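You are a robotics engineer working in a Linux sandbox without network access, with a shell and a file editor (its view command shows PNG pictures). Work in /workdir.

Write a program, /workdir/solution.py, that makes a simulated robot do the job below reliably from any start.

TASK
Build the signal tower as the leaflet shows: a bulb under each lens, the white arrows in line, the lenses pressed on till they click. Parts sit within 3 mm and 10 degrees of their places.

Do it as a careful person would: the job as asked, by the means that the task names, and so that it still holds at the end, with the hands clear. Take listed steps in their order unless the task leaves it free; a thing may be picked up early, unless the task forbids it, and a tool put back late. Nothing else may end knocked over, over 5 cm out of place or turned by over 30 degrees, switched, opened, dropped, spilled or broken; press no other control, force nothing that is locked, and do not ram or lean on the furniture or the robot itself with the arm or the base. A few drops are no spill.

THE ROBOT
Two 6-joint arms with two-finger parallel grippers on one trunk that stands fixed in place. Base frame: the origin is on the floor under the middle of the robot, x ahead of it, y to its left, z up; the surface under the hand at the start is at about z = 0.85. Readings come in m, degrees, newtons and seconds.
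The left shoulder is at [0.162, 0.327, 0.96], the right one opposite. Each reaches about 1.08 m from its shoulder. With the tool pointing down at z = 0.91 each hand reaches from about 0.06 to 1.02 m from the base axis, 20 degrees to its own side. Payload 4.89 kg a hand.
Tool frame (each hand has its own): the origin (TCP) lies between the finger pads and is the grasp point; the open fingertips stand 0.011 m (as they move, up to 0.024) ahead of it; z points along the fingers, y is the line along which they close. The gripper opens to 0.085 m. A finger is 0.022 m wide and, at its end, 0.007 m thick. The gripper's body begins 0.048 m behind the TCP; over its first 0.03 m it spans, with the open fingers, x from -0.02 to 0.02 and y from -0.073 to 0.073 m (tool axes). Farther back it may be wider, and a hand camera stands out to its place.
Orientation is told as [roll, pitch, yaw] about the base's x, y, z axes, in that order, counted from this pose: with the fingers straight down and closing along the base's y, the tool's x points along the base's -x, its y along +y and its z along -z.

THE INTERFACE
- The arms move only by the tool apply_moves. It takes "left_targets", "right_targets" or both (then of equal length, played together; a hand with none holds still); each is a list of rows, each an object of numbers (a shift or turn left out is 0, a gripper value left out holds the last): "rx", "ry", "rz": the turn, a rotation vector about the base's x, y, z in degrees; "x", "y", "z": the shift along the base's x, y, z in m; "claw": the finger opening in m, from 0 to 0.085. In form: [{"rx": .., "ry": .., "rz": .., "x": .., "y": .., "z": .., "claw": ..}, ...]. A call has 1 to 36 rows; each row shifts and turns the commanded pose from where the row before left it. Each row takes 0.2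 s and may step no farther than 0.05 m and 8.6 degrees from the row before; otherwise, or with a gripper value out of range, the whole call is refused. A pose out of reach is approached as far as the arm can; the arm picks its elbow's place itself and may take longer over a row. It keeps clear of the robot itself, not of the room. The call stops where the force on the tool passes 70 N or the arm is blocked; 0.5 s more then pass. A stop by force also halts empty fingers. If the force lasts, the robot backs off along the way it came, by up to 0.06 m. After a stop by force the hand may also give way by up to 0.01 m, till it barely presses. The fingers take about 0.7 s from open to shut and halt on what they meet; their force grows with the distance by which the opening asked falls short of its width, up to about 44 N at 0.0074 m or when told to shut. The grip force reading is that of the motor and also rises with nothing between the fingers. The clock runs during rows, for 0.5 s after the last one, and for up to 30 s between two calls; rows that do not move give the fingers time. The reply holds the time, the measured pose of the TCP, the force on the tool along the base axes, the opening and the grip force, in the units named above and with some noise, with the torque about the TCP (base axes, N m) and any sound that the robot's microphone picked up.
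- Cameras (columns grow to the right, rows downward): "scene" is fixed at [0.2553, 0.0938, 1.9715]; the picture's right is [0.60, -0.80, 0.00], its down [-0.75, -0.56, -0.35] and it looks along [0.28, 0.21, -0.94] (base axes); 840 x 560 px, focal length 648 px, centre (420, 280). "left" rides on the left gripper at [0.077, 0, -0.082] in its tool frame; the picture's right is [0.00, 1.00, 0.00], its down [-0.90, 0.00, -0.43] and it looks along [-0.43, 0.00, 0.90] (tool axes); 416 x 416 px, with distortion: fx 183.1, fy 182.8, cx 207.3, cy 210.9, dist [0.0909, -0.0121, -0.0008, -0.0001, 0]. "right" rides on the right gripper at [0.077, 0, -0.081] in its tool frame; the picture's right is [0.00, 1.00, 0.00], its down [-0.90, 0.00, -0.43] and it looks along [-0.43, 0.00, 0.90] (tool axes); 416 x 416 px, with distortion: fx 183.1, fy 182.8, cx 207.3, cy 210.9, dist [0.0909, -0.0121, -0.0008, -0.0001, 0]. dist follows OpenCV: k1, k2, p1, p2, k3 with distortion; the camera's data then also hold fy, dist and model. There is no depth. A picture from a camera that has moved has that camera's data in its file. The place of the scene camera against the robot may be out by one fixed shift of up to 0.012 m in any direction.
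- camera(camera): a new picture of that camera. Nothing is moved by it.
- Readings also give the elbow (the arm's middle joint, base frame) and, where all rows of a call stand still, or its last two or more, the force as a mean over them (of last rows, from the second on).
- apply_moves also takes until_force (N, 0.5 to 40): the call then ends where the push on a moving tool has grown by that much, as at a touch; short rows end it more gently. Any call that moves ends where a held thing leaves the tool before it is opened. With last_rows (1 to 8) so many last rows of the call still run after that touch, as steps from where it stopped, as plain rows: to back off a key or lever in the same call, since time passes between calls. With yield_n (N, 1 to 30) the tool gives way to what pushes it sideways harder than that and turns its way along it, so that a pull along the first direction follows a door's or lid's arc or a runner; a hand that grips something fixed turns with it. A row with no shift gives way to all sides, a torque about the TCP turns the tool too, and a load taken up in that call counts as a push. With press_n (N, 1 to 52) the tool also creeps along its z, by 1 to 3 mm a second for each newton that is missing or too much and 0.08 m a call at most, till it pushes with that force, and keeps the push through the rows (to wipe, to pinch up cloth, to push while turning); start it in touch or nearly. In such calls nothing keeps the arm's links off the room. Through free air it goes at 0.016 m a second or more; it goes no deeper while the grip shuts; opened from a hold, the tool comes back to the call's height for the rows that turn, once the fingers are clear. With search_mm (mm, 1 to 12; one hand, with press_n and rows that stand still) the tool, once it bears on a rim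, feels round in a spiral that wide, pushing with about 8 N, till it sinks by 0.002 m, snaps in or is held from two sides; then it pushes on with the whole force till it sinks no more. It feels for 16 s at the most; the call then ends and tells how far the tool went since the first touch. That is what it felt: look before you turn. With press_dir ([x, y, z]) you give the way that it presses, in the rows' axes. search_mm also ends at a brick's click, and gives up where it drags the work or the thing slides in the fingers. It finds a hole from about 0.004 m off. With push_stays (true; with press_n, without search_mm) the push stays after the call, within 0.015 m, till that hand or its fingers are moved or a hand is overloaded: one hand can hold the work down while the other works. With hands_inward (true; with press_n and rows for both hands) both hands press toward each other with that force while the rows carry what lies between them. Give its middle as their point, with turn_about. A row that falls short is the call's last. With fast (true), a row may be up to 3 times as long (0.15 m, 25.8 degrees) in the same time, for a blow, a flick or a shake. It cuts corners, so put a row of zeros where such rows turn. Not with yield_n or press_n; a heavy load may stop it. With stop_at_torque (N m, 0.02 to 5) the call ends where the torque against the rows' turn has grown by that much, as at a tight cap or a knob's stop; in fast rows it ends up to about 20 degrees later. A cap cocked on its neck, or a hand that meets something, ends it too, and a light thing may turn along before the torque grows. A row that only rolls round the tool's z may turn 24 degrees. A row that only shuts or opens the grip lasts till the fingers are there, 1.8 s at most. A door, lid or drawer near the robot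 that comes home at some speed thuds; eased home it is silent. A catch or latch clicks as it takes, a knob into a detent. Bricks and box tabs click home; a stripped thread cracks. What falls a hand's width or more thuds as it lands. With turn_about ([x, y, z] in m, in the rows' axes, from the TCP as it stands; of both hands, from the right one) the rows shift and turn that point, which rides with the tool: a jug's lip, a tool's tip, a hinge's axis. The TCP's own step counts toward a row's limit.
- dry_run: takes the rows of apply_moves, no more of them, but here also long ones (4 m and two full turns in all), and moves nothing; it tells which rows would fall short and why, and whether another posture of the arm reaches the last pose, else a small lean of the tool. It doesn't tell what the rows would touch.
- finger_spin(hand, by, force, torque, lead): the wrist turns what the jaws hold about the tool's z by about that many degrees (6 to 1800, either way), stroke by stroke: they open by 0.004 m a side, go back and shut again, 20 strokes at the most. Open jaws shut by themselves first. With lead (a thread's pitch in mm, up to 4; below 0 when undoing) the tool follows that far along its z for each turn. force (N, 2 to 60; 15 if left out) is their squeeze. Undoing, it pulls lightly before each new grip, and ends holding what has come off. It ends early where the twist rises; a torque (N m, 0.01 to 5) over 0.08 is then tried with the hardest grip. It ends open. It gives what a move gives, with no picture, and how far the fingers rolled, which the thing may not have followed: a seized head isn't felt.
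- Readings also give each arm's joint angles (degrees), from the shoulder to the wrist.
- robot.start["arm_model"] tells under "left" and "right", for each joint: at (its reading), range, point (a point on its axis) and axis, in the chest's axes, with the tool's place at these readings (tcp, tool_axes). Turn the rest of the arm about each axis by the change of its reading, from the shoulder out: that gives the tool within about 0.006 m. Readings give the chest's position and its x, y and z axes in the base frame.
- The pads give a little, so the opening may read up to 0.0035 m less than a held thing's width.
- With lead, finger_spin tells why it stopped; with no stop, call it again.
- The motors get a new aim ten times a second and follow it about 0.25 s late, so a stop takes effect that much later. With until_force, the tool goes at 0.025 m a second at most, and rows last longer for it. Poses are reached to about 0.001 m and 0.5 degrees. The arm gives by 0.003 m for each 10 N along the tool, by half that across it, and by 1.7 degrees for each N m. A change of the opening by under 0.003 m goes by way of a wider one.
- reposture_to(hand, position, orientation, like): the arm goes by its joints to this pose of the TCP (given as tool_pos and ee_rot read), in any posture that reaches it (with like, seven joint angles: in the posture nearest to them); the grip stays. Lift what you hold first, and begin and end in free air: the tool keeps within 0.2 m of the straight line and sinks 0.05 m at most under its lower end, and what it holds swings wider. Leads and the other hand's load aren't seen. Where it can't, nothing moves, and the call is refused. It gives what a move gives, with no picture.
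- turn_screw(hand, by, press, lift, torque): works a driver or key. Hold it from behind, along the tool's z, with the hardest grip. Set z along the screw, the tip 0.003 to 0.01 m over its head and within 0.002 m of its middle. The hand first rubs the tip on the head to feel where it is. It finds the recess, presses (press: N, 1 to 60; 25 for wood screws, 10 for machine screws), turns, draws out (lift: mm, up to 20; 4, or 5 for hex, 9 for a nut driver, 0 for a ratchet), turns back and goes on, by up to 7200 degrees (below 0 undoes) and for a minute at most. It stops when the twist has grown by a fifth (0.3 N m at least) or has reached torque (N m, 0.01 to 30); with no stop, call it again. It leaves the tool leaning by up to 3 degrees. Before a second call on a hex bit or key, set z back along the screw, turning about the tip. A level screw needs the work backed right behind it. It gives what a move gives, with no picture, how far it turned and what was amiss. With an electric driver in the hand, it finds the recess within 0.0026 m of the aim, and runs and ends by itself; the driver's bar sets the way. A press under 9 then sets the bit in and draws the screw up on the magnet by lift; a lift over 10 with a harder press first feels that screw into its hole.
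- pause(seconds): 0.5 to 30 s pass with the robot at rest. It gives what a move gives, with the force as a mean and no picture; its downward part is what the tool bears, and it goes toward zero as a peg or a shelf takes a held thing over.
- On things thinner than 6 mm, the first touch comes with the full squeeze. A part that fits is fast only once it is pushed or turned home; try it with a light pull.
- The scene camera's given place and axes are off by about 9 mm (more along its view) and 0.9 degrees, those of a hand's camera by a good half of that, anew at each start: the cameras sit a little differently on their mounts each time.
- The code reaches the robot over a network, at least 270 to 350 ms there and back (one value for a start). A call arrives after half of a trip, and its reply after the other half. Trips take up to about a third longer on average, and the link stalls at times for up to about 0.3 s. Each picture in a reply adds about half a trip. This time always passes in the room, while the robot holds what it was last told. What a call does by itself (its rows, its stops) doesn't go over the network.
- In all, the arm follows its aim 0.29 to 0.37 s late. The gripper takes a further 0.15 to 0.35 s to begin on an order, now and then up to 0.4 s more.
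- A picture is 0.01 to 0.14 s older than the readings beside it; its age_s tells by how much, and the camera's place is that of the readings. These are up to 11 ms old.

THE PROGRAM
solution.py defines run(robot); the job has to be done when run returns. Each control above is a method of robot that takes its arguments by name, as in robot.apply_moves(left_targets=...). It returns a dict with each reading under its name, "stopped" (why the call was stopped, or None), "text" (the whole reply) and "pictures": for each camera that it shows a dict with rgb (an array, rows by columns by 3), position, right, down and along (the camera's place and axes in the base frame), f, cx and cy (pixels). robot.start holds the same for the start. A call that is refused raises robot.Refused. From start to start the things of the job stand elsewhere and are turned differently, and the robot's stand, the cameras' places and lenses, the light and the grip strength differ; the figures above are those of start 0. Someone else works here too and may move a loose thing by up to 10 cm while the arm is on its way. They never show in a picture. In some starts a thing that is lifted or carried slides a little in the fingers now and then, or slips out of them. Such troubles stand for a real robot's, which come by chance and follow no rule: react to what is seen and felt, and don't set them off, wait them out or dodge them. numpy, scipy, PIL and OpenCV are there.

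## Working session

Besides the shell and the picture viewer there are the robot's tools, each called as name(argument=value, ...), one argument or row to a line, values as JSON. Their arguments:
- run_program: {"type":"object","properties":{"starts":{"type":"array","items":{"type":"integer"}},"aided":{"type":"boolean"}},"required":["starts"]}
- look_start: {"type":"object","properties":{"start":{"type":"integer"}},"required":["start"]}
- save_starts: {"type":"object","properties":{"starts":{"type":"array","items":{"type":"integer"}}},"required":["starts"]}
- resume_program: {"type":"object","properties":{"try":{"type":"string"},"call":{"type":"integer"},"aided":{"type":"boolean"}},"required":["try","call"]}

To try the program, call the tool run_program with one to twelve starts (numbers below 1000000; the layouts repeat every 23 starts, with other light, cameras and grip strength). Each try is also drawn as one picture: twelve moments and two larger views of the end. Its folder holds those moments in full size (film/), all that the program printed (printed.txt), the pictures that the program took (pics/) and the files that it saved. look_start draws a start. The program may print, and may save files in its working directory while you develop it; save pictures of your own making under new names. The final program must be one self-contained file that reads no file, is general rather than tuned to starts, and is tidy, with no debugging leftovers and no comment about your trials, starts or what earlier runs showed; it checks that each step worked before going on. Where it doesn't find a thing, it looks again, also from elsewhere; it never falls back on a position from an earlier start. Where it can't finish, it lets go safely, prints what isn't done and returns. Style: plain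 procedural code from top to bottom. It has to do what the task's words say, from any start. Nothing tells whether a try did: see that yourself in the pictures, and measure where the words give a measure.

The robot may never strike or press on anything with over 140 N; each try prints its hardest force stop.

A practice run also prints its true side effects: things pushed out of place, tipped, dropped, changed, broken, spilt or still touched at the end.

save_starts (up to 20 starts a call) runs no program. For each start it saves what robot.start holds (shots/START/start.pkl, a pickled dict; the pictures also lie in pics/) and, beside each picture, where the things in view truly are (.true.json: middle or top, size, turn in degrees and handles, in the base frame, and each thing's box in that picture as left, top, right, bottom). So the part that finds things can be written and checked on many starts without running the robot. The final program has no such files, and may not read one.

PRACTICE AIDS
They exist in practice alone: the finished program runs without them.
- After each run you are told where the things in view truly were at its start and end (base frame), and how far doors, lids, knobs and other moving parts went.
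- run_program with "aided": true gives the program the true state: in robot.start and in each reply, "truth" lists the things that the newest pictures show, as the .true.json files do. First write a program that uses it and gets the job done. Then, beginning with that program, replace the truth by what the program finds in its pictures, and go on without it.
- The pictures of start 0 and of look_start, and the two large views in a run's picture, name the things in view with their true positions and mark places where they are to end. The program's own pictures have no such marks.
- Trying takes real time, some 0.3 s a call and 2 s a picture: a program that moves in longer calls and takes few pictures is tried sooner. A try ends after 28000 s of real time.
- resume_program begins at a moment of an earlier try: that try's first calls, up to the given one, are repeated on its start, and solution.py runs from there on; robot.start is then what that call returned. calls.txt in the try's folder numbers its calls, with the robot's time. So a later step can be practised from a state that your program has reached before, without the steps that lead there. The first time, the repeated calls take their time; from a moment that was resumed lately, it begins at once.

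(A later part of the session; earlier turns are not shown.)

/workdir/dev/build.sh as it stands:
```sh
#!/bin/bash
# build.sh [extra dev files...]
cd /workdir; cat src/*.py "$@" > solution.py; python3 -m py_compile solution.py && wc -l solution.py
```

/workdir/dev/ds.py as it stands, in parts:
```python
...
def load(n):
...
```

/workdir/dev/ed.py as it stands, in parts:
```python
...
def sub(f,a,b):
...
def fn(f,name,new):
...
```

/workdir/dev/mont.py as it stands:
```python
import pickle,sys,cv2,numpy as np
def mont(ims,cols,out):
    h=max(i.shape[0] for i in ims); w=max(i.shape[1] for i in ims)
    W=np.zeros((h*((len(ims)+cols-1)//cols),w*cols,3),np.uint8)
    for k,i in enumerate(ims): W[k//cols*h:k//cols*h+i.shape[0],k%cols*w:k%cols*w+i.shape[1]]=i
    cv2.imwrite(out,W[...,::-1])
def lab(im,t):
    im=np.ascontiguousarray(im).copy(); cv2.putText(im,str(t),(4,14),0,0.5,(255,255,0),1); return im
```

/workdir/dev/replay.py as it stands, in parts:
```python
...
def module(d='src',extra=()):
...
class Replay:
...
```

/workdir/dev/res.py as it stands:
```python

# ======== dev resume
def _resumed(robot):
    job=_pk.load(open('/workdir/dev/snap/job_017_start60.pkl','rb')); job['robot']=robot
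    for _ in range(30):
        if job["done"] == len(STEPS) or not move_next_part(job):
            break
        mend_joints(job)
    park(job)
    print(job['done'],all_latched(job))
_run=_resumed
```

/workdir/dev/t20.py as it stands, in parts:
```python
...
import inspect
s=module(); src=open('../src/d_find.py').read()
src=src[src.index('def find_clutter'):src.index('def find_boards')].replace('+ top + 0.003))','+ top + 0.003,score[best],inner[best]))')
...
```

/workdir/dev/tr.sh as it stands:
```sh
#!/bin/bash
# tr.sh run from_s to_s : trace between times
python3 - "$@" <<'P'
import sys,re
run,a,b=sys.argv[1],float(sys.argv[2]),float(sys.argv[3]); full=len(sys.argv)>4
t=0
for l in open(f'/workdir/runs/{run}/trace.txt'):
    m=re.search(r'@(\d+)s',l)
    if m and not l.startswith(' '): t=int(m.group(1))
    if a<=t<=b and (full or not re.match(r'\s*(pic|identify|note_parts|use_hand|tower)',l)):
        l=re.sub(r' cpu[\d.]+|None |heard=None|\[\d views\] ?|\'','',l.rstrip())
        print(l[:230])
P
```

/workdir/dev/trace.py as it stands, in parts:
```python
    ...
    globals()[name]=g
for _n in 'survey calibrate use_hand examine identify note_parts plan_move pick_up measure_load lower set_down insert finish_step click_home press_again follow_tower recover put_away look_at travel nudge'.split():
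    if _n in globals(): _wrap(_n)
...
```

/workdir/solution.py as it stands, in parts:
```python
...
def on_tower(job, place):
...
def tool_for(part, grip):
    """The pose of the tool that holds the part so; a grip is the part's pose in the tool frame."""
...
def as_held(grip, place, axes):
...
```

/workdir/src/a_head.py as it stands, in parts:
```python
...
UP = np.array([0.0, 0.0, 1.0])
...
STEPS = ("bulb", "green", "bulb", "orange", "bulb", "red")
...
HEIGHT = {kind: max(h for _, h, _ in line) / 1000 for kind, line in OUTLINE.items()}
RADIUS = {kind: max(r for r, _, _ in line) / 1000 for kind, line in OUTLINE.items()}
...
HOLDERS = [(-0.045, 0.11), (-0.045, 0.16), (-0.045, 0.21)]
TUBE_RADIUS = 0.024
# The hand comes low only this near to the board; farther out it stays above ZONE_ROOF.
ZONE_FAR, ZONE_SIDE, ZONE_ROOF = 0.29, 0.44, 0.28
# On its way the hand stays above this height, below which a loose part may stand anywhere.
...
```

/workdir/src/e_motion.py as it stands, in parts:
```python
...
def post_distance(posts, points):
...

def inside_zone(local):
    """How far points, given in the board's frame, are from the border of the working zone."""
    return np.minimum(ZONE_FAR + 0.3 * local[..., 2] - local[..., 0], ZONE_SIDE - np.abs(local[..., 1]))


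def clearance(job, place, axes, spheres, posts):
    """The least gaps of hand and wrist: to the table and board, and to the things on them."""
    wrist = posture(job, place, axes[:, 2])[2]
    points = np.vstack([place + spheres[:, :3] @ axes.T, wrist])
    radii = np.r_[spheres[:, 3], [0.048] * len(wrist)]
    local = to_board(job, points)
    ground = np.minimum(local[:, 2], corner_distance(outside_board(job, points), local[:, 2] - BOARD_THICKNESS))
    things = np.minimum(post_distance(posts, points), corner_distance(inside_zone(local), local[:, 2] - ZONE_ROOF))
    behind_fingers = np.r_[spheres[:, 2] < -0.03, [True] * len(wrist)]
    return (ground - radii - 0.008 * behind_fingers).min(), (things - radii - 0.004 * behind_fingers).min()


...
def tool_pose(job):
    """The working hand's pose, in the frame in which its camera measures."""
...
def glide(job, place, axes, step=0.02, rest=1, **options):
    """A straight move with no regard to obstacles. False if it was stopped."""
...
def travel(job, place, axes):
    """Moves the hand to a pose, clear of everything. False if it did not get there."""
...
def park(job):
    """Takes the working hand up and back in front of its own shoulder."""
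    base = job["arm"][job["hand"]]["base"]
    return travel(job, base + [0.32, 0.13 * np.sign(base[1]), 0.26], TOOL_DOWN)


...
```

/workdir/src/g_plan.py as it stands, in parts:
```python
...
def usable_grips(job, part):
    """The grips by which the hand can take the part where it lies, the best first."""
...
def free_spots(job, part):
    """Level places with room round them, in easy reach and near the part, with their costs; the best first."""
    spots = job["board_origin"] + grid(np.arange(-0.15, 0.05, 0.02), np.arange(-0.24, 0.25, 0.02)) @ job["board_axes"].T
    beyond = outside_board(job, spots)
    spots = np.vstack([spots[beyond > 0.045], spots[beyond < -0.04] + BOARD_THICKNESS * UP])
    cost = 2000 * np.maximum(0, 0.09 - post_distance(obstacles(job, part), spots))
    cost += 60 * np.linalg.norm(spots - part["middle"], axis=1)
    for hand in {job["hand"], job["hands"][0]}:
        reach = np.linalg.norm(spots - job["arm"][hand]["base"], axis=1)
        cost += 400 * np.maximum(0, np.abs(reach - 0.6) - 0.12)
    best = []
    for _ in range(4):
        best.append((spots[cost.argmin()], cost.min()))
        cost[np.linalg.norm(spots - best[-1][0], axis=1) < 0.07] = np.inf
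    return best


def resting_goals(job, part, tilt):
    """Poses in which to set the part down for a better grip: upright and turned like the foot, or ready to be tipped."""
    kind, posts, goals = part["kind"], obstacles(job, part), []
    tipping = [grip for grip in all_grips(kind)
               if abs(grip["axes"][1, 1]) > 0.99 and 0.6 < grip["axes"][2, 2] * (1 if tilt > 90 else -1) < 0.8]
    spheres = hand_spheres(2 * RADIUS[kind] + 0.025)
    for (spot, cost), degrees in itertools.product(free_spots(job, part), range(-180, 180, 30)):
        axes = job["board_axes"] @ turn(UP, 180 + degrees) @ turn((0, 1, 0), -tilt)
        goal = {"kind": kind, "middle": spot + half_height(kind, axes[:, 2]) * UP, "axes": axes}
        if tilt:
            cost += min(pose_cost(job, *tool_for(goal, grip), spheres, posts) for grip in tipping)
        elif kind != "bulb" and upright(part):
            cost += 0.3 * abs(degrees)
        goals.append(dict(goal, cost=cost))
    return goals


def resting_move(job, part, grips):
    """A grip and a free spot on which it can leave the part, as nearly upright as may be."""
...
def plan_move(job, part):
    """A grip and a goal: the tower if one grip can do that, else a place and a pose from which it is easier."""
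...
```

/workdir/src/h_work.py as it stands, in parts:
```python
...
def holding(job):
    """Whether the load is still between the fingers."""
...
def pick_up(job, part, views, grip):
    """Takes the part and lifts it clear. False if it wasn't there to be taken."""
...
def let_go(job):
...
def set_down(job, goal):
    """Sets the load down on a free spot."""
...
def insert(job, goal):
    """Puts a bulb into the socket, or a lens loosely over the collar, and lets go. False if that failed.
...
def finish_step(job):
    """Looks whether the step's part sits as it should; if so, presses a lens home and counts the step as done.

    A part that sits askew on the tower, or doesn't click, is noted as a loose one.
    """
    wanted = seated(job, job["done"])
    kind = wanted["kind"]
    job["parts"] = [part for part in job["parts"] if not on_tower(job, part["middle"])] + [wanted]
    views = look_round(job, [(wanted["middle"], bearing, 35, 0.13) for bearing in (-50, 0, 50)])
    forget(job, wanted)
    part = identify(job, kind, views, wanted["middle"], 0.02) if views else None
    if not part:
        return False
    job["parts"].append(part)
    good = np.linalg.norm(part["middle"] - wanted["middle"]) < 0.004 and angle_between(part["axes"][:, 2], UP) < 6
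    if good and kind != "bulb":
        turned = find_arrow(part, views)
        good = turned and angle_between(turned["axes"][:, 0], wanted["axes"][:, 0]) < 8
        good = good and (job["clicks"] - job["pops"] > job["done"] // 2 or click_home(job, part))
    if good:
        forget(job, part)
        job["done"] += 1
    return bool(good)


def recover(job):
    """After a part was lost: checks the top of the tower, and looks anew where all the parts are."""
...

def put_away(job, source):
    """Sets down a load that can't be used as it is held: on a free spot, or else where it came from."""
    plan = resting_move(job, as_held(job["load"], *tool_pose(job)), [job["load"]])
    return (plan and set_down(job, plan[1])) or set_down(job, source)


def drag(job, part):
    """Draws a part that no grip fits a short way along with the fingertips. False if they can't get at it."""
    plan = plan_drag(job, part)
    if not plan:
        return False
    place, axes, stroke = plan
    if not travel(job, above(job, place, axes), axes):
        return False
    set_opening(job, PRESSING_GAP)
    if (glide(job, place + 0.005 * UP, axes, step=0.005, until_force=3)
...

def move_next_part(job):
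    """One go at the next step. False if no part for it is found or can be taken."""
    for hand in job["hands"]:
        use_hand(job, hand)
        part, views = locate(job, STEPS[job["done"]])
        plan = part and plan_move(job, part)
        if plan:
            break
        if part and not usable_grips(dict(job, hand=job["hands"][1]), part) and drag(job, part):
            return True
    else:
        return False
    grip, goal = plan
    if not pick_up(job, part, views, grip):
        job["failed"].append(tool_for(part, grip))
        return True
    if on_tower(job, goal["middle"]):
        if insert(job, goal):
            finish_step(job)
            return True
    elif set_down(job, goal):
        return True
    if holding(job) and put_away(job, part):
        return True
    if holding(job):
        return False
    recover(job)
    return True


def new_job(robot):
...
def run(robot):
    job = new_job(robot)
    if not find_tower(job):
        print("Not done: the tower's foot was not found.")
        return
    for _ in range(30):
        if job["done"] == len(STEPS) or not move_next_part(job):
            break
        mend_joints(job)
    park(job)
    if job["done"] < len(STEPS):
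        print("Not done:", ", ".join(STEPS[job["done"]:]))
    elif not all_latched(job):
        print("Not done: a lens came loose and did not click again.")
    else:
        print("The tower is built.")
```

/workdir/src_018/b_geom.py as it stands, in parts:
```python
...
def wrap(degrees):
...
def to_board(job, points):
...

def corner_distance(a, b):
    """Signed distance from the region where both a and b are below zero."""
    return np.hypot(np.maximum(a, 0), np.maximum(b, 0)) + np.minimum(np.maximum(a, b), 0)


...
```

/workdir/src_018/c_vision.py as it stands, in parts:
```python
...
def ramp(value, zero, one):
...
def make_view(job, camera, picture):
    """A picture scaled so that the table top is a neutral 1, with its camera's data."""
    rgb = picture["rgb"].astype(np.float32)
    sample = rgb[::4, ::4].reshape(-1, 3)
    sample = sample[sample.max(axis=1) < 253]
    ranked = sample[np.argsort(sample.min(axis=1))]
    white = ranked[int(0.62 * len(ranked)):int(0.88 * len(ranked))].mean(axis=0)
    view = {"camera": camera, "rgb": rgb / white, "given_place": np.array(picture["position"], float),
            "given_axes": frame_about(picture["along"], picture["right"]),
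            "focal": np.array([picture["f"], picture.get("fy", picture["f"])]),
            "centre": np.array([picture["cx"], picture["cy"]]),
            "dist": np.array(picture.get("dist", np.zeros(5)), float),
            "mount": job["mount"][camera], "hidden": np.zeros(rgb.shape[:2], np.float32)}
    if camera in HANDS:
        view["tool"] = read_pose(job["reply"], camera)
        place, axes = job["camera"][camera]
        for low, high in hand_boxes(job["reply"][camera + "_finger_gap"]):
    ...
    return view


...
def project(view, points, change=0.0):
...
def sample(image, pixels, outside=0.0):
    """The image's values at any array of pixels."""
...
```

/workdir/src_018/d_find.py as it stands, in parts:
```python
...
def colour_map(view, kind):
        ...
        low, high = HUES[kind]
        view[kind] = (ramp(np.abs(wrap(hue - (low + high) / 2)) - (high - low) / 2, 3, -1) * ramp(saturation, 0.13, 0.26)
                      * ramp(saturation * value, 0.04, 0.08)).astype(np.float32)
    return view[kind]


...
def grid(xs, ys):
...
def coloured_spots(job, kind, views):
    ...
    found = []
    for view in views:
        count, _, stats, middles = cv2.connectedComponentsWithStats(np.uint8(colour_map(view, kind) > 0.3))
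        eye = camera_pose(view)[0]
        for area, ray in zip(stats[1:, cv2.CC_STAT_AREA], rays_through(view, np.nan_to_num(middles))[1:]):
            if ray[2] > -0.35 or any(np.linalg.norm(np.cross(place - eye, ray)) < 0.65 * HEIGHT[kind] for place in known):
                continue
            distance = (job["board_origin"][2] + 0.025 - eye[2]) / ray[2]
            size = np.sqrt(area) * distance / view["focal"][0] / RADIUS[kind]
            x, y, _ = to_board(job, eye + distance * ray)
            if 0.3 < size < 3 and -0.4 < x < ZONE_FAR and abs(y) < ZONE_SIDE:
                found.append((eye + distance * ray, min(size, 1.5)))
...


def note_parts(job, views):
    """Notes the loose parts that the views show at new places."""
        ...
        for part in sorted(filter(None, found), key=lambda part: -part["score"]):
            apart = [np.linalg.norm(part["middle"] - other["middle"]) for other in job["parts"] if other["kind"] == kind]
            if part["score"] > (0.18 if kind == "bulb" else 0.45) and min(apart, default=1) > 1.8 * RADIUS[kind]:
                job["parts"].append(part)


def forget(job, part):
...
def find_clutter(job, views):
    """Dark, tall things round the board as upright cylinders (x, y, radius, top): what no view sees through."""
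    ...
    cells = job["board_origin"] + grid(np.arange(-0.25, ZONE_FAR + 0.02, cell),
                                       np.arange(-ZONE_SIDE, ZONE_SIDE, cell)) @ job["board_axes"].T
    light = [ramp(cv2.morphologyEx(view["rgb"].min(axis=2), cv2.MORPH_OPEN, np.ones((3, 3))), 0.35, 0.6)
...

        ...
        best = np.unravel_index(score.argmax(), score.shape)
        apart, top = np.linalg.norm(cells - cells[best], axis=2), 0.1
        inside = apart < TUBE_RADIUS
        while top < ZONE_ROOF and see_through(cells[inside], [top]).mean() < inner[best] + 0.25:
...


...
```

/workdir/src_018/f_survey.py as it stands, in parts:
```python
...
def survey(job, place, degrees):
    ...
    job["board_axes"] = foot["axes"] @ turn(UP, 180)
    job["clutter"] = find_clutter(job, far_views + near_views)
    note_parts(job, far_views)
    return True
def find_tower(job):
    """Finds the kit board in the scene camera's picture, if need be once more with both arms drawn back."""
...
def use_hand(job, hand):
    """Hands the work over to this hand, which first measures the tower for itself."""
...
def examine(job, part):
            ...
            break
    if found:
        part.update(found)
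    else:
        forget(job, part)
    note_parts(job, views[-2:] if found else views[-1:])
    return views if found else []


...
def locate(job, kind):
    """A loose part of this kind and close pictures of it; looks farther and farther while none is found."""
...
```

```bash
cd /workdir/dev; cat > x6.py <<'E'
from replay import *
import copy
s=module(sys.argv[1]); pm=s.examine
def hook(job,part):
    v=pm(job,part)
    if v and s.post_distance(np.array(job['clutter']),part['middle'][None])[0]<0.09: data.append((dict(part),[{k:x for k,x in w.items() if k not in s.HUES} for w in v]))
    return v
s.examine=hook
for run in sys.argv[2:]:
    data=[]
    try: s.run(Replay(run))
    except (End,Exception) as e: pass
    pickle.dump(data,open(f'snap/near_{run}.pkl','wb'))
E
export OMP_NUM_THREADS=1
(python3 x6.py src_017 017_start{16,22,42,60,34} &) ; python3 x6.py src_018 018_start{45,103,107,109,108}; sleep 30
cat > t21.py <<'E'
from replay import *
import time
s=module()
T=np.array([(0.13,-0.053),(0.182,-0.106),(0.18,0),(0.232,-0.051),(0.229,0.054),(0.283,0.108)])
def rep(job,C):
    P=np.array([s.to_board(job,np.array([c[0],c[1],c[3]])) for c in C]); D=np.linalg.norm(P[:,None,:2]-T,axis=2)
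    return '%s h%s ph%s'%(np.round(D.min(0)*1000).astype(int),np.round(P[D.argmin(0),2]*1000).astype(int),[np.round(p[:2]*1000).astype(int).tolist() for p,d in zip(P,D) if d.min()>.02 and abs(p[1])<.33])
for f in sorted(glob.glob('snap/near_*')):
    job,views=pickle.load(open(f.replace('near','clut'),'rb')); print(f,rep(job,s.find_clutter(job,views)))
    for part,v in pickle.load(open(f,'rb')):
        views=views+v; t=time.time(); print('    ',part['kind'],np.round(s.to_board(job,part['middle'])[:2]*1000),rep(job,s.find_clutter(job,views)),'%.1fs'%(time.time()-t))
job,views=pickle.load(open('snap/clut_018_start105.pkl','rb'))
cells=job['board_origin']+s.grid(np.arange(-.45,.5,.002),np.arange(-.7,.7,.002))@job['board_axes'].T
ims=[]
for v in (views[0],views[2]):
    im=np.uint8(np.clip(s.sample(v['rgb'],s.project(v,cells))*200,0,255))[...,::-1].copy()
    cv2.rectangle(im,(int((-.44+.7)/.002),0),(int((.44+.7)/.002),int((.29+.45)/.002)),(0,255,0)); ims.append(im[::-1,::-1])
cv2.imwrite('../v/a.png',np.hstack(ims))
E
python3 t21.py
```

```text
The red slipped from the fingers.
The tower is built.
The tower is built.
The tower is built.
The tower is built.
The tower is built.
The tower is built.
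The tower is built.
The tower is built.
The red slipped from the fingers.
Not done: red
The green slipped from the fingers.
The tower is built.
snap/near_017_start16.pkl [ 1  2  8  1 11  3] h[127 123 123 123 119 119] ph[[266, -4], [298, -58]]
     green [  52. -108.] [3 2 8 1 5 2] h[127 119 123 123 123 119] ph[[266, -4], [298, -58]] 0.8s
     bulb [83. 47.] [2 2 6 1 3 2] h[127 123 123 123 123 119] ph[[268, -4], [298, -58]] 0.9s
snap/near_017_start22.pkl [1 3 3 1 1 3] h[127 123 119 119 119 119] ph[[278, 54]]
     bulb [ 105. -111.] [1 3 2 1 1 5] h[123 123 115 119 119 119] ph[] 0.7s
snap/near_017_start42.pkl [17  3  8  4 13  1] h[123 119 123 119 115 119] ph[[268, -2]]
snap/near_017_start60.pkl [1 0 2 2 1 3] h[127 123 123 123 123 123] ph[[278, 54], [282, -90]]
     bulb [  55. -136.] [3 2 4 2 1 3] h[127 123 123 123 123 123] ph[[308, 10], [278, 54], [282, -98]] 0.7s
     red [ 116. -187.] [3 2 4 1 1 3] h[127 119 123 107 123 123] ph[[308, 8], [278, 54]] 0.8s
     red [ 247. -102.] [ 3  0  4  1 13  1] h[127 119 123 123 119 123] ph[[194, 52]] 0.9s
     red [ 248. -103.] [1 0 8 1 5 1] h[127 123 123 123 119 119] ph[] 1.0s
snap/near_018_start103.pkl [3 2 3 4 2 4] h[127 123 123 123 119 119] ph[]
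     bulb [123.  57.] [3 3 4 5 2 4] h[131 123 123 123 123 119] ph[] 0.8s
     bulb [199. 116.] [3 3 4 4 2 4] h[131 123 123 123 123 123] ph[[264, -90]] 0.8s
     bulb [74. 33.] [3 3 4 4 2 4] h[131 123 123 123 123 123] ph[] 0.9s
snap/near_018_start107.pkl [1 2 3 3 2 2] h[127 123 123 123 119 119] ph[[270, -86]]
     bulb [127.  10.] [1 2 2 3 2 5] h[123 123 119 123 103 115] ph[[268, -88]] 0.9s
snap/near_018_start108.pkl [ 4  2  6  4 11  2] h[131 127 123 123 123 123] ph[[294, -62], [262, -12]]
     green [  51. -109.] [ 5  2  6  4 11  2] h[131 127 123 123 123 123] ph[[292, -60], [262, -12]] 0.8s
     bulb [84. 47.] [4 2 6 2 4 2] h[131 127 127 123 123 123] ph[[276, -26]] 0.8s
snap/near_018_start109.pkl [1 2 3 3 4 2] h[127 123 123 119 119 119] ph[[308, -10]]
     bulb [129.  16.] [1 2 3 4 4 2] h[127 123 119 123 119 119] ph[] 0.6s
snap/near_018_start45.pkl [ 3  3  7  4 15  2] h[131 123 131 123 123 123] ph[[308, -48], [274, -6], [272, -86]]
     bulb [ 104. -112.] [ 4  3  7  4 16  4] h[127 123 131 123 123 127] ph[] 0.6s
```

View /workdir/v/a.png

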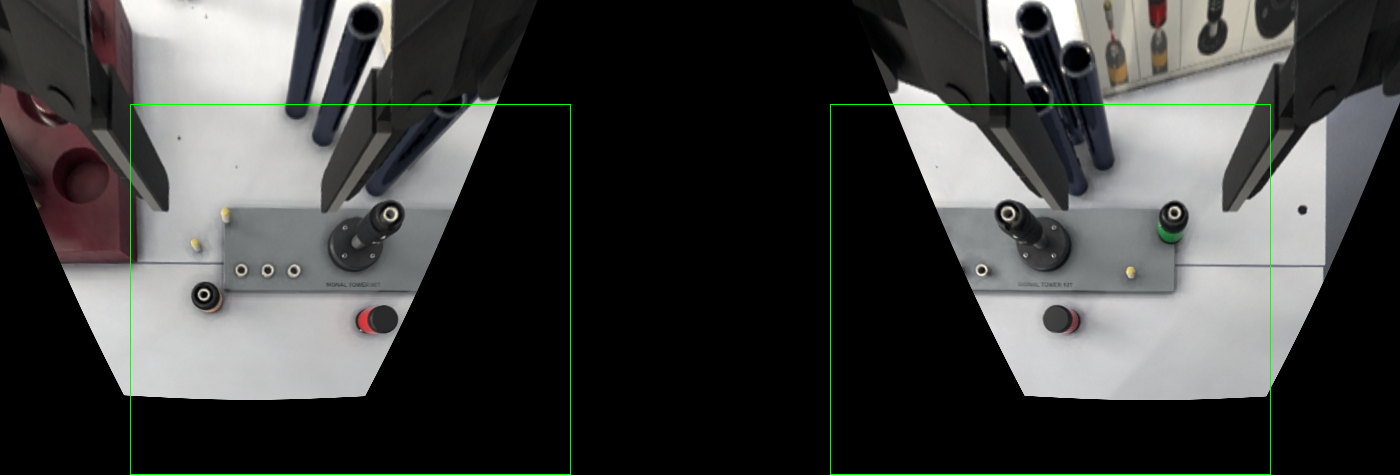

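```bash
cd /workdir/dev; cat > /tmp/e.py <<'E'
import sys; sys.path.insert(0,'/workdir/dev')
from ed import *
W='src/h_work.py'; G='src/g_plan.py'; M='src/e_motion.py'; A='src/a_head.py'; D='src/d_find.py'; F='src/f_survey.py'
sub(A,'TUBE_RADIUS = 0.024\n','TUBE_RADIUS, TUBE_HEIGHT = 0.024, 0.118\n')
sub(A,'ZONE_FAR, ZONE_SIDE, ZONE_ROOF = 0.29, 0.44, 0.28','ZONE_FAR, ZONE_LEFT, ZONE_RIGHT, ZONE_ROOF = 0.29, 0.42, 0.6, 0.28')
sub(M,'''    return np.minimum(ZONE_FAR + 0.3 * local[..., 2] - local[..., 0], ZONE_SIDE - np.abs(local[..., 1]))
''','''    x, y, z = np.moveaxis(local, -1, 0)
    return np.min([ZONE_FAR + 0.3 * z - x, ZONE_LEFT - y, ZONE_RIGHT + y], axis=0)
''')
t=open('/workdir/'+M).read(); a=t.index('def inside_zone'); b=t.index('def clearance'); f=t[a:b]; open('/workdir/'+M,'w').write(t[:a]+t[b:])
sub('src/b_geom.py','def corner_distance',f+'def corner_distance')
sub(D,'''            x, y, _ = to_board(job, eye + distance * ray)
            if 0.3 < size < 3 and -0.4 < x < ZONE_FAR and abs(y) < ZONE_SIDE:''','''            local = to_board(job, eye + distance * ray)
            if 0.3 < size < 3 and local[0] > -0.4 and inside_zone(local) > 0:''')
sub(D,'np.arange(-ZONE_SIDE, ZONE_SIDE, cell)','np.arange(-ZONE_LEFT, ZONE_LEFT - 0.04, cell)')
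sub(D,'axis=2), 0.1\n','axis=2), TUBE_HEIGHT\n')
sub(F,'''    job["clutter"] = find_clutter(job, far_views + near_views)
''','''    job["views"] = far_views + near_views
    job["clutter"] = find_clutter(job, job["views"])
''')
sub(F,'''    if found:
        part.update(found)
    else:
        forget(job, part)
    note_parts(job, views[-2:] if found else views[-1:])
    return views if found else []
''','''    if not found:
        forget(job, part)
        note_parts(job, views[-1:])
        return []
    part.update(found)
    note_parts(job, views[-2:])
    if any(np.linalg.norm(part["middle"][:2] - post[:2]) < 0.11 for post in job["clutter"]):
        job["views"] = job["views"] + views
        job["clutter"] = find_clutter(job, job["views"])
    return views
''')
E
python3 /tmp/e.py; python3 t20.py | cut -c1-200; python3 - <<'E'
import pickle
job=pickle.load(open('snap/job_017_start60.pkl','rb')); j,v=pickle.load(open('snap/clut_017_start60.pkl','rb')); job['views']=v
pickle.dump(job,open('snap/job_017_start60.pkl','wb'))
E
cd ..; dev/build.sh dev/trace.py dev/res.py
```

```text
017_start16 0.69/2 0.55/3 0.43/1 0.41/1 0.40/8 | (240,56 h121 s0.44 i0.22) (266,-4 h121 s0.24 i0.35) (298,-58 h121 s0.17 i0.26)
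017_start22 0.72/1 0.67/3 0.62/3 0.57/3 0.56/1 0.53/1 | (278,54 h121 s0.18 i0.39)
017_start31 0.67/0 0.64/1 0.62/1 0.60/4 0.58/3 0.46/3 | (264,378 h121 s0.40 i0.38) (284,-58 h121 s0.22 i0.24) (264,-6 h121 s0.18 i0.42)
017_start32 0.69/2 0.68/3 0.63/4 0.59/2 0.55/3 0.45/3 | (280,56 h121 s0.21 i0.37)
017_start34 0.68/2 0.65/2 0.62/2 0.60/1 0.54/3 0.47/4 | (302,-10 h121 s0.34 i0.25)
017_start39 0.74/2 0.63/2 0.47/4 0.40/1 0.33/9 | (242,52 h121 s0.57 i0.20) (264,-14 h121 s0.15 i0.38) (308,-56 h121 s0.14 i0.31)
017_start40 0.77/2 0.71/2 0.68/2 0.62/3 0.53/3 0.53/4 |
017_start42 0.67/3 0.48/1 0.44/4 0.35/8 | (242,54 h121 s0.40 i0.25) (128,-70 h125 s0.34 i0.18) (268,-2 h121 s0.18 i0.41)
017_start43 0.73/2 0.64/2 0.58/3 0.57/1 0.56/3 0.32/4 | (294,-394 h121 s0.39 i0.16) (276,-36 h121 s0.24 i0.17)
017_start45 0.71/2 0.50/4 0.49/1 0.46/3 0.28/6 | (244,52 h121 s0.38 i0.27) (274,-6 h121 s0.17 i0.40) (308,-46 h121 s0.16 i0.31) (272,-82 h121 s0.15 i0.31)
017_start60 0.75/1 0.69/0 0.66/1 0.65/3 0.58/2 0.44/2 | (278,54 h121 s0.30 i0.29) (282,-90 h121 s0.15 i0.42)
017_start62 0.70/2 0.56/2 0.45/4 0.44/3 0.42/4 0.37/4 | (280,-58 h121 s0.28 i0.21) (262,-8 h121 s0.16 i0.40)
018_start100 0.73/2 0.66/2 0.65/4 0.65/3 0.63/4 0.37/5 | (282,-60 h121 s0.21 i0.20) (270,-8 h121 s0.15 i0.40)
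018_start101 0.72/2 0.71/4 0.64/4 0.62/3 0.53/4 0.48/4 | (280,52 h121 s0.21 i0.35)
018_start102 0.80/1 0.73/4 0.71/2 0.59/1 0.53/2 0.51/1 |
018_start103 0.71/2 0.69/2 0.69/4 0.62/3 0.60/4 0.58/3 |
018_start104 0.81/2 0.69/2 0.62/4 0.62/3 0.56/3 0.52/3 | (308,-340 h121 s0.40 i0.35)
018_start105 0.82/1 0.74/2 0.67/2 0.63/2 0.62/1 0.55/2 |
018_start106 0.76/4 0.72/2 0.68/2 0.63/3 0.59/3 0.56/1 | (280,52 h121 s0.18 i0.36)
018_start107 0.79/2 0.72/2 0.68/2 0.57/1 0.55/3 0.45/3 | (270,-86 h121 s0.16 i0.30)
018_start108 0.57/4 0.56/2 0.55/2 0.49/4 0.36/6 | (240,52 h121 s0.44 i0.23) (294,-62 h121 s0.20 i0.23) (262,-12 h121 s0.14 i0.36)
018_start109 0.72/4 0.67/2 0.66/2 0.59/1 0.56/3 0.52/3 | (308,-10 h121 s0.23 i0.37)
018_start110 0.72/2 0.68/2 0.64/2 0.62/3 0.52/3 0.51/2 | (298,-350 h121 s0.38 i0.12)
018_start45 0.76/3 0.57/4 0.51/3 0.51/2 0.28/7 | (244,52 h121 s0.44 i0.25) (308,-48 h121 s0.32 i0.22) (274,-6 h121 s0.19 i0.37) (272,-86 h121 s0.17 i0.34)
1636 solution.py
```

resume_program(
  try="017_start60",
  call=193,
  aided=true,
)

```text
start 60: the program ran to its end; ended at 1391 s after 351 calls; force stops 0; side effects: tower red on the floor; picture: runs/020_start60/film.png
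truly, at the start (base frame, m): bulb middle [0.97, 0.092, 0.865], turned 38.0 degrees; bulb middle [0.717, 0.13, 0.865], turned -161.0 degrees; bulb middle [0.721, -0.107, 0.877], turned -116.0 degrees; green lens middle [0.612, -0.145, 0.886], turned 58.0 degrees; orange lens middle [0.844, 0.116, 0.886], turned -17.0 degrees; red lens middle [0.728, -0.186, 0.871], turned -63.0 degrees; black cylinder middle [0.831, -0.175, 0.909], turned 13.0 degrees; black cylinder middle [0.832, -0.101, 0.909], turned -24.0 degrees; tower foot middle [0.778, 0.028, 0.903], turned -135.0 degrees; grey kit board middle [0.774, 0.032, 0.86], turned -135.0 degrees; black cylinder middle [0.906, -0.171, 0.909], turned 50.0 degrees; black cylinder middle [0.905, -0.099, 0.909], turned -61.0 degrees
truly, at the end (base frame, m): bulb middle [0.778, 0.029, 1.032], turned -63.0 degrees; green lens middle [0.778, 0.028, 0.961], turned -135.0 degrees; orange lens middle [0.778, 0.028, 1.001], turned -135.0 degrees
truly, parts that move: loose back film margin turns from -100 (shut) to 100 (open) degrees: -0 at the start, -0 to -0 on the way, -0 at the end; emergency stop button slides from 0 (shut) to 5 (open) mm: 0 at the start, 0 to 0 on the way, 0 at the end; loose front film margin turns from -100 (shut) to 100 (open) degrees: 0.1 at the start, 0.1 to 0.1 on the way, 0.1 at the end
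The red slipped from the fingers.
The red slipped from the fingers.
5 True
heard [(211, 'thud, thud')]
```

```bash
cd /workdir; dev/tr.sh 020_start60 0 1500 | cut -c1-200 | head -120
```

```text
examine red(888.9 -217.3 872.0 t90 a132 s0.75) -> red(882.8 -216.5 873.6 t89 a132 s0.69) ERR[2.8, 1.5, -1.4] t90 a132 @564s
plan_move red(882.8 -216.5 873.6 t89 a132 s0.69) ->  @564s
  calibrate -> True [778.031, 27.653, 849.622][2.886, 4.812, -1.995, -5.718, -7.032, -1.26][0.047, -0.645, -0.095] @597s
examine red(882.8 -216.5 873.6 t89 a132 s0.69) -> red(880.6 -218.2 875.0 t89 a132 s0.69) ERR[0.6, -0.2, 0.0] t90 a132 @609s
plan_move red(880.6 -218.2 875.0 t89 a132 s0.69) ->  @609s
#53 {until_force: 2} touch pos[0.8912, -0.215, 0.9246] F[0.9, -0.3, 1.1] gap0.0084 
#54 {press_n: 2}  pos[0.8657, -0.2297, 0.9244] F[-0.1, 0.7, 2.5] gap0.0084 
  calibrate -> True [777.37, 29.658, 850.333][2.054, 0.479, 8.079, 8.409, 6.492, 7.464][-0.614, 1.506, 0.839] @666s
examine red(862.4 -228.7 875.0 t89 a132 s0.69) -> red(866.5 -224.3 874.3 t89 a132 s0.72) ERR[0.5, 1.7, -0.7] t90 a131 @675s
plan_move red(866.5 -224.3 874.3 t89 a132 s0.72) ->  @675s
  calibrate -> True [778.022, 27.614, 849.492][3.005, 4.73, -2.46, -5.455, -7.76, 1.026][0.007, -0.738, -0.189] @708s
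examine red(866.5 -224.3 874.3 t89 a132 s0.72) -> red(866.7 -226.0 874.6 t90 a132 s0.72) ERR[0.7, 0.0, -0.4] t90 a131 @719s
plan_move red(866.7 -226.0 874.6 t90 a132 s0.72) ->  @719s
#90 {until_force: 2} touch pos[0.8769, -0.2286, 0.9234] F[-0.1, 0.0, 1.1] gap0.0081 
#91 {press_n: 2}  pos[0.8527, -0.2441, 0.9235] F[-0.5, -1.2, 2.4] gap0.0081 
  calibrate -> True [777.244, 29.645, 850.831][2.099, 0.787, 7.873, 8.796, 5.664, 8.391][-0.667, 1.431, 0.855] @777s
examine red(848.5 -236.5 874.6 t90 a132 s0.72) -> red(859.9 -225.6 874.7 t89 a131 s0.70) ERR[-0.1, 1.4, -0.3] t90 a131 @786s
plan_move red(859.9 -225.6 874.7 t89 a131 s0.70) ->  @786s
  calibrate -> True [778.061, 27.673, 849.522][3.168, 5.207, -2.345, -3.395, -9.466, 6.812][0.058, -0.64, 0.087] @821s
examine red(859.9 -225.6 874.7 t89 a131 s0.70) -> red(860.2 -227.3 874.3 t90 a131 s0.68) ERR[0.2, -0.3, -0.7] t90 a131 @833s
plan_move red(860.2 -227.3 874.3 t90 a131 s0.68) ->  @833s
#127 {until_force: 2} touch pos[0.8711, -0.2297, 0.9231] F[0.0, 0.2, 0.4] gap0.0088 
#128 {press_n: 2}  pos[0.8459, -0.2444, 0.9234] F[0.3, -0.3, 0.7] gap0.0088 
  calibrate -> True [777.351, 29.592, 849.769][2.178, 0.423, 8.637, 9.953, 5.115, 8.845][-0.546, 1.287, 0.007] @891s
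examine red(842.0 -237.8 874.3 t90 a131 s0.68) -> red(844.8 -233.4 873.7 t89 a132 s0.66) ERR[0.8, 0.6, -1.3] t90 a132 @901s
plan_move red(844.8 -233.4 873.7 t89 a132 s0.66) ->  @901s
  calibrate -> True [778.164, 27.476, 849.532][3.104, 4.059, -2.49, -9.659, -7.705, 5.636][0.179, -0.801, -0.037] @935s
examine red(844.8 -233.4 873.7 t89 a132 s0.66) -> red(844.9 -235.2 874.7 t90 a131 s0.74) ERR[0.9, -1.2, -0.3] t90 a132 @945s
plan_move red(844.9 -235.2 874.7 t90 a131 s0.74) -> [grip(-5.0 0.0 6.3 lean-97.5 spin-165 w0.063 c100) red(587.3 19.9 874.3 t90 a135)]  @945s
set_down red(587.3 19.9 874.3 t90 a135) -> False  @973s
    #167 {} stopped in row 21 (right hand): the held thing left the tool; the commanded pose is now the measured one pos[0.5696, 0.0084, 0.9545] F[-0.6, 0.5, -0.3] gap0.0 
recover  ->  @1016s
  finish_step  -> False  @985s
  finish_step  -> True  @995s
  calibrate -> True [777.378, 29.602, 850.431][2.071, 0.566, 8.016, 8.263, 6.387, 8.872][-0.47, 1.223, 0.302] @1043s
examine red(422.5 101.4 878.2 t85 a-98 s0.60) -> red(420.5 105.4 875.1 t90 a-100 s0.88) ERR[-0.5, 1.4, 0.1] t90 a-100 @1053s
plan_move red(420.5 105.4 875.1 t90 a-100 s0.88) -> [grip(3.0 0.0 10.9 lean37.5 spin-0 w0.075 c37) red(530.0 -6.4 871.4 t0 a45)]  @1053s
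  #211 {} stopped in row 8 (left hand): the held thing left the tool; the commanded pose is now the measured one pos[0.4192, 0.094, 0.9507] F[-0.2, -0.2, -0.1] gap0.0002 heard=thud, thud
set_down red(530.0 -6.4 871.4 t0 a45) -> False  @1072s
recover  ->  @1121s
  finish_step  -> False  @1086s
  finish_step  -> True  @1099s
  calibrate -> True [778.088, 27.799, 849.577][2.971, 4.623, -2.308, -6.297, -7.591, 5.469][0.219, -0.44, -0.066] @1272s
look_at [0.876, 0.353, 0.85] -84.8420 60 0.2400 ->  @1320s
look_at [0.876, 0.353, 0.85] -4.8420 60 0.2400 ->  @1320s
look_at [0.99, 0.241, 0.85] 15.1580 60 0.2400 ->  @1349s
look_at [0.99, 0.241, 0.85] 95.1580 60 0.2400 ->  @1349s
look_at [1.117, 0.114, 0.85] -184.8420 60 0.2400 ->  @1383s
look_at [1.117, 0.114, 0.85] -104.8420 60 0.2400 ->  @1383s
```

```bash
cd /workdir/dev; cat > /tmp/e.py <<'E'
import sys; sys.path.insert(0,'/workdir/dev')
from ed import *
W='src/h_work.py'; G='src/g_plan.py'; M='src/e_motion.py'; A='src/a_head.py'; D='src/d_find.py'; F='src/f_survey.py'
fn(W,'put_away','''
def put_away(job, source):
    """Sets down a load that can't be used as it is held: on a free spot, where it came from, or right below.

    False if its place isn't known afterwards.
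    """
    plan = resting_move(job, as_held(job["load"], *tool_pose(job)), [job["load"]])
    if (plan and set_down(job, plan[1])) or set_down(job, source):
        return True
    if holding(job):
        place, axes = tool_pose(job)
        glide(job, place - to_board(job, place)[2] * UP, axes, step=0.002, until_force=2)
        let_go(job)
    return False
''')
fn(W,'move_next_part','''
def choose_move(job):
    """Finds a part for the next step and a hand that can take it: (part, pictures, grip, goal), or None."""
    for hand in job["hands"]:
        use_hand(job, hand)
        for _ in range(8):
            part, views = locate(job, STEPS[job["done"]])
            plan = part and plan_move(job, part)
            if plan:
                return part, views, *plan
            if not part or usable_grips(dict(job, hand=job["hands"][1]), part) or not drag(job, part):
                break
    return None


def make_move(job, part, views, grip, goal):
    if not pick_up(job, part, views, grip):
        job["failed"].append(tool_for(part, grip))
        return
    to_tower = on_tower(job, goal["middle"])
    placed = insert(job, goal) if to_tower else set_down(job, goal)
    if placed and to_tower:
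        finish_step(job)
    if not placed and not (holding(job) and put_away(job, part)):
        recover(job)
''')
sub(W,'''        if job["done"] == len(STEPS) or not move_next_part(job):
            break
''','''        move = job["done"] < len(STEPS) and choose_move(job)
        if not move:
            break
        make_move(job, *move)
''')
sub(W,'''        forget(job, part)
        job["done"] += 1
''','''        job["done"] += 1
        job["parts"] = [other for other in job["parts"] if other is not part and other["kind"] in STEPS[job["done"]:]]
''')
sub(M,'''    return travel(job, base + [0.32''','''    move = travel if "board_origin" in job else glide
    move(job, base + [0.32''')
E
python3 /tmp/e.py; cd ..; sed -i 's/look_at travel nudge/look_at travel drag/' dev/trace.py; dev/build.sh; python3 -m pyflakes solution.py 2>&1 | head; awk 'length>120{print FILENAME": "FNR": "length}' src/*.py; python3 - <<'E'
import ast,re
t=open('/workdir/solution.py').read(); T=ast.parse(t)
names=[n.name for n in T.body if isinstance(n,ast.FunctionDef)]+[x.id for n in T.body if isinstance(n,ast.Assign) for x in ast.walk(n.targets[0]) if isinstance(x,ast.Name)]
used=[x.id for x in ast.walk(T) if isinstance(x,ast.Name) and isinstance(x.ctx,ast.Load)]
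print([n for n in names if n not in used])
for f in T.body:
    if isinstance(f,ast.FunctionDef):
        st={x.id for x in ast.walk(f) if isinstance(x,ast.Name) and isinstance(x.ctx,ast.Store)}|{a.arg for a in f.args.args}
        ld={x.id for x in ast.walk(f) if isinstance(x,ast.Name) and isinstance(x.ctx,ast.Load)}
        u=st-ld-{'_'}; sh=st&set(names)
        if u or sh: print(f.name,'unused',u,'shadows',sh)
E
```

```text
1570 solution.py
python3.13: No module named pyflakes
src/d_find.py: 8: 121
src/d_find.py: 136: 122
src/d_find.py: 157: 121
src/g_plan.py: 97: 121
['run']
make_view unused set() shadows {'sample'}
coloured_spots unused {'count'} shadows set()
```

```bash
cd /workdir/dev; cat > /tmp/e.py <<'E'
import sys; sys.path.insert(0,'/workdir/dev')
from ed import *
W='src/h_work.py'; G='src/g_plan.py'; M='src/e_motion.py'; A='src/a_head.py'; D='src/d_find.py'; F='src/f_survey.py'; C='src/c_vision.py'
sub(C,'''    sample = rgb[::4, ::4].reshape(-1, 3)
    sample = sample[sample.max(axis=1) < 253]
    ranked = sample[np.argsort(sample.min(axis=1))]
''','''    colours = rgb[::4, ::4].reshape(-1, 3)
    colours = colours[colours.max(axis=1) < 253]
    ranked = colours[np.argsort(colours.min(axis=1))]
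''')
sub(D,'''        view[kind] = (ramp(np.abs(wrap(hue - (low + high) / 2)) - (high - low) / 2, 3, -1) * ramp(saturation, 0.13, 0.26)
                      * ramp(saturation * value, 0.04, 0.08)).astype(np.float32)
''','''        off_hue = np.abs(wrap(hue - (low + high) / 2)) - (high - low) / 2
        vivid = ramp(saturation, 0.13, 0.26) * ramp(saturation * value, 0.04, 0.08)
        view[kind] = np.float32(ramp(off_hue, 3, -1) * vivid)
''')
sub(D,'count, _, stats, middles =','_, _, stats, middles =')
sub(D,'''            if ray[2] > -0.35 or any(np.linalg.norm(np.cross(place - eye, ray)) < 0.65 * HEIGHT[kind] for place in known):
''','''            explained = any(np.linalg.norm(np.cross(place - eye, ray)) < 0.65 * HEIGHT[kind] for place in known)
            if explained or ray[2] > -0.35:
''')
sub(D,'''            apart = [np.linalg.norm(part["middle"] - other["middle"]) for other in job["parts"] if other["kind"] == kind]
            if part["score"] > (0.18 if kind == "bulb" else 0.45) and min(apart, default=1) > 1.8 * RADIUS[kind]:
''','''            is_new = all(np.linalg.norm(part["middle"] - other["middle"]) > 1.8 * RADIUS[kind]
                         for other in job["parts"] if other["kind"] == kind)
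            if is_new and part["score"] > (0.18 if kind == "bulb" else 0.45):
''')
sub(G,'"""Poses in which to set the part down for a better grip: upright and turned like the foot, or ready to be tipped."""','"""Poses to leave the part in for a better grip: upright and turned like the foot, or ready to be tipped up."""')
E
python3 /tmp/e.py; cat > res.py <<'E'

# ======== dev: look-again path
_fb=find_boards; _n=[0]
def find_boards(views):
    _n[0]+=1
    return [] if _n[0]==1 else _fb(views)
def _short(robot):
    job=new_job(robot); print(find_tower(job),job['board_origin'],len(job['parts']))
_run=_short
E
cd ..; dev/build.sh dev/trace.py dev/res.py
```

```text
1645 solution.py
```

run_program(
  starts=[3,8],
  aided=true,
)

```text
start 3: the program ran to its end; ended at 56 s after 26 calls; force stops 0; side effects: none; picture: runs/021_start3/film.png
truly, at the start (base frame, m): bulb middle [0.589, 0.651, 0.858], turned -8.0 degrees; bulb middle [0.408, 0.31, 0.865], turned -85.0 degrees; bulb middle [0.615, 0.528, 0.865], turned -74.0 degrees; green lens middle [0.627, 0.446, 0.88], turned 87.0 degrees; orange lens middle [0.485, 0.236, 0.886], turned 142.0 degrees; red lens middle [0.381, 0.505, 0.871], turned -11.0 degrees; tower foot middle [0.53, 0.37, 0.903], turned -90.0 degrees; grey kit board middle [0.525, 0.37, 0.86], turned -90.0 degrees; black cylinder middle [0.71, 0.37, 0.909], turned -16.0 degrees; emergency stop button middle [0.538, 0.936, 0.995], slid to 0.0 (shut 0.0, open 0.005); loose back film margin middle [0.674, 0.901, 1.019], turned to -0.0 degrees (shut -100.0, open 100.0); black cylinder middle [0.759, 0.424, 0.909], turned -53.0 degrees; black cylinder middle [0.66, 0.317, 0.909], turned 21.0 degrees; black cylinder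 middle [0.813, 0.478, 0.909], turned -90.0 degrees; wooden dowel middle [0.573, 0.94, 0.899], turned -55.0 degrees; black cylinder middle [0.762, 0.319, 0.909], turned 95.0 degrees
truly, at the end (base frame, m): bulb middle [0.589, 0.651, 0.858], turned -8.0 degrees; bulb middle [0.408, 0.31, 0.865], turned -85.0 degrees; bulb middle [0.615, 0.528, 0.865], turned -74.0 degrees; green lens middle [0.627, 0.446, 0.88], turned 87.0 degrees; orange lens middle [0.485, 0.236, 0.886], turned 142.0 degrees; red lens middle [0.381, 0.505, 0.871], turned -11.0 degrees; tower foot middle [0.53, 0.37, 0.903], turned -90.0 degrees; grey kit board middle [0.525, 0.37, 0.86], turned -90.0 degrees; black cylinder middle [0.66, 0.317, 0.909], turned 21.0 degrees; black cylinder middle [0.71, 0.37, 0.909], turned -16.0 degrees; black cylinder middle [0.712, 0.264, 0.909], turned 58.0 degrees; black cylinder middle [0.759, 0.424, 0.909], turned -53.0 degrees; black cylinder middle [0.762, 0.319, 0.909], turned 95.0 degrees; black cylinder middle [0.813, 0.478, 0.909], turned -90.0 degrees
truly, parts that move: emergency stop button slides from 0 (shut) to 5 (open) mm: 0 at the start, 0 to 0 on the way, 0 at the end; loose back film margin turns from -100 (shut) to 100 (open) degrees: -0 at the start, -0 to -0 on the way, -0 at the end
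True [0.52902695 0.37123626 0.85094559] 6
heard []

start 8: the program ran to its end; ended at 60 s after 26 calls; force stops 0; side effects: none; picture: runs/021_start8/film.png
truly, at the start (base frame, m): bulb middle [0.754, -0.274, 0.877], turned -28.0 degrees; bulb middle [0.633, -0.152, 0.865], turned 11.0 degrees; bulb middle [0.949, -0.035, 0.877], turned -42.0 degrees; green lens middle [0.863, -0.124, 0.886], turned 81.0 degrees; orange lens middle [0.749, -0.059, 0.88], turned -146.0 degrees; red lens middle [0.594, -0.221, 0.878], turned 126.0 degrees
truly, at the end (base frame, m): bulb middle [0.754, -0.274, 0.877], turned -28.0 degrees; bulb middle [0.633, -0.152, 0.865], turned 11.0 degrees; bulb middle [0.949, -0.035, 0.877], turned -42.0 degrees; green lens middle [0.863, -0.124, 0.886], turned 81.0 degrees; orange lens middle [0.749, -0.059, 0.88], turned -146.0 degrees; red lens middle [0.594, -0.221, 0.878], turned 126.0 degrees; tower foot middle [0.778, -0.184, 0.903], turned -135.0 degrees; grey kit board middle [0.774, -0.18, 0.86], turned -135.0 degrees; black cylinder middle [0.832, -0.313, 0.909], turned -24.0 degrees; black cylinder middle [0.905, -0.311, 0.909], turned -61.0 degrees; black cylinder middle [0.831, -0.387, 0.909], turned 13.0 degrees; black cylinder middle [0.978, -0.308, 0.909], turned -98.0 degrees; black cylinder middle [0.906, -0.383, 0.909], turned 50.0 degrees; black cylinder middle [1.054, -0.307, 0.909], turned -135.0 degrees
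True [ 0.77881029 -0.18330843  0.84998044] 6
heard []
```

```bash
cd /workdir; dev/build.sh dev/trace.py; rm -rf src_022; cp -r src src_022
```

```text
1636 solution.py
```

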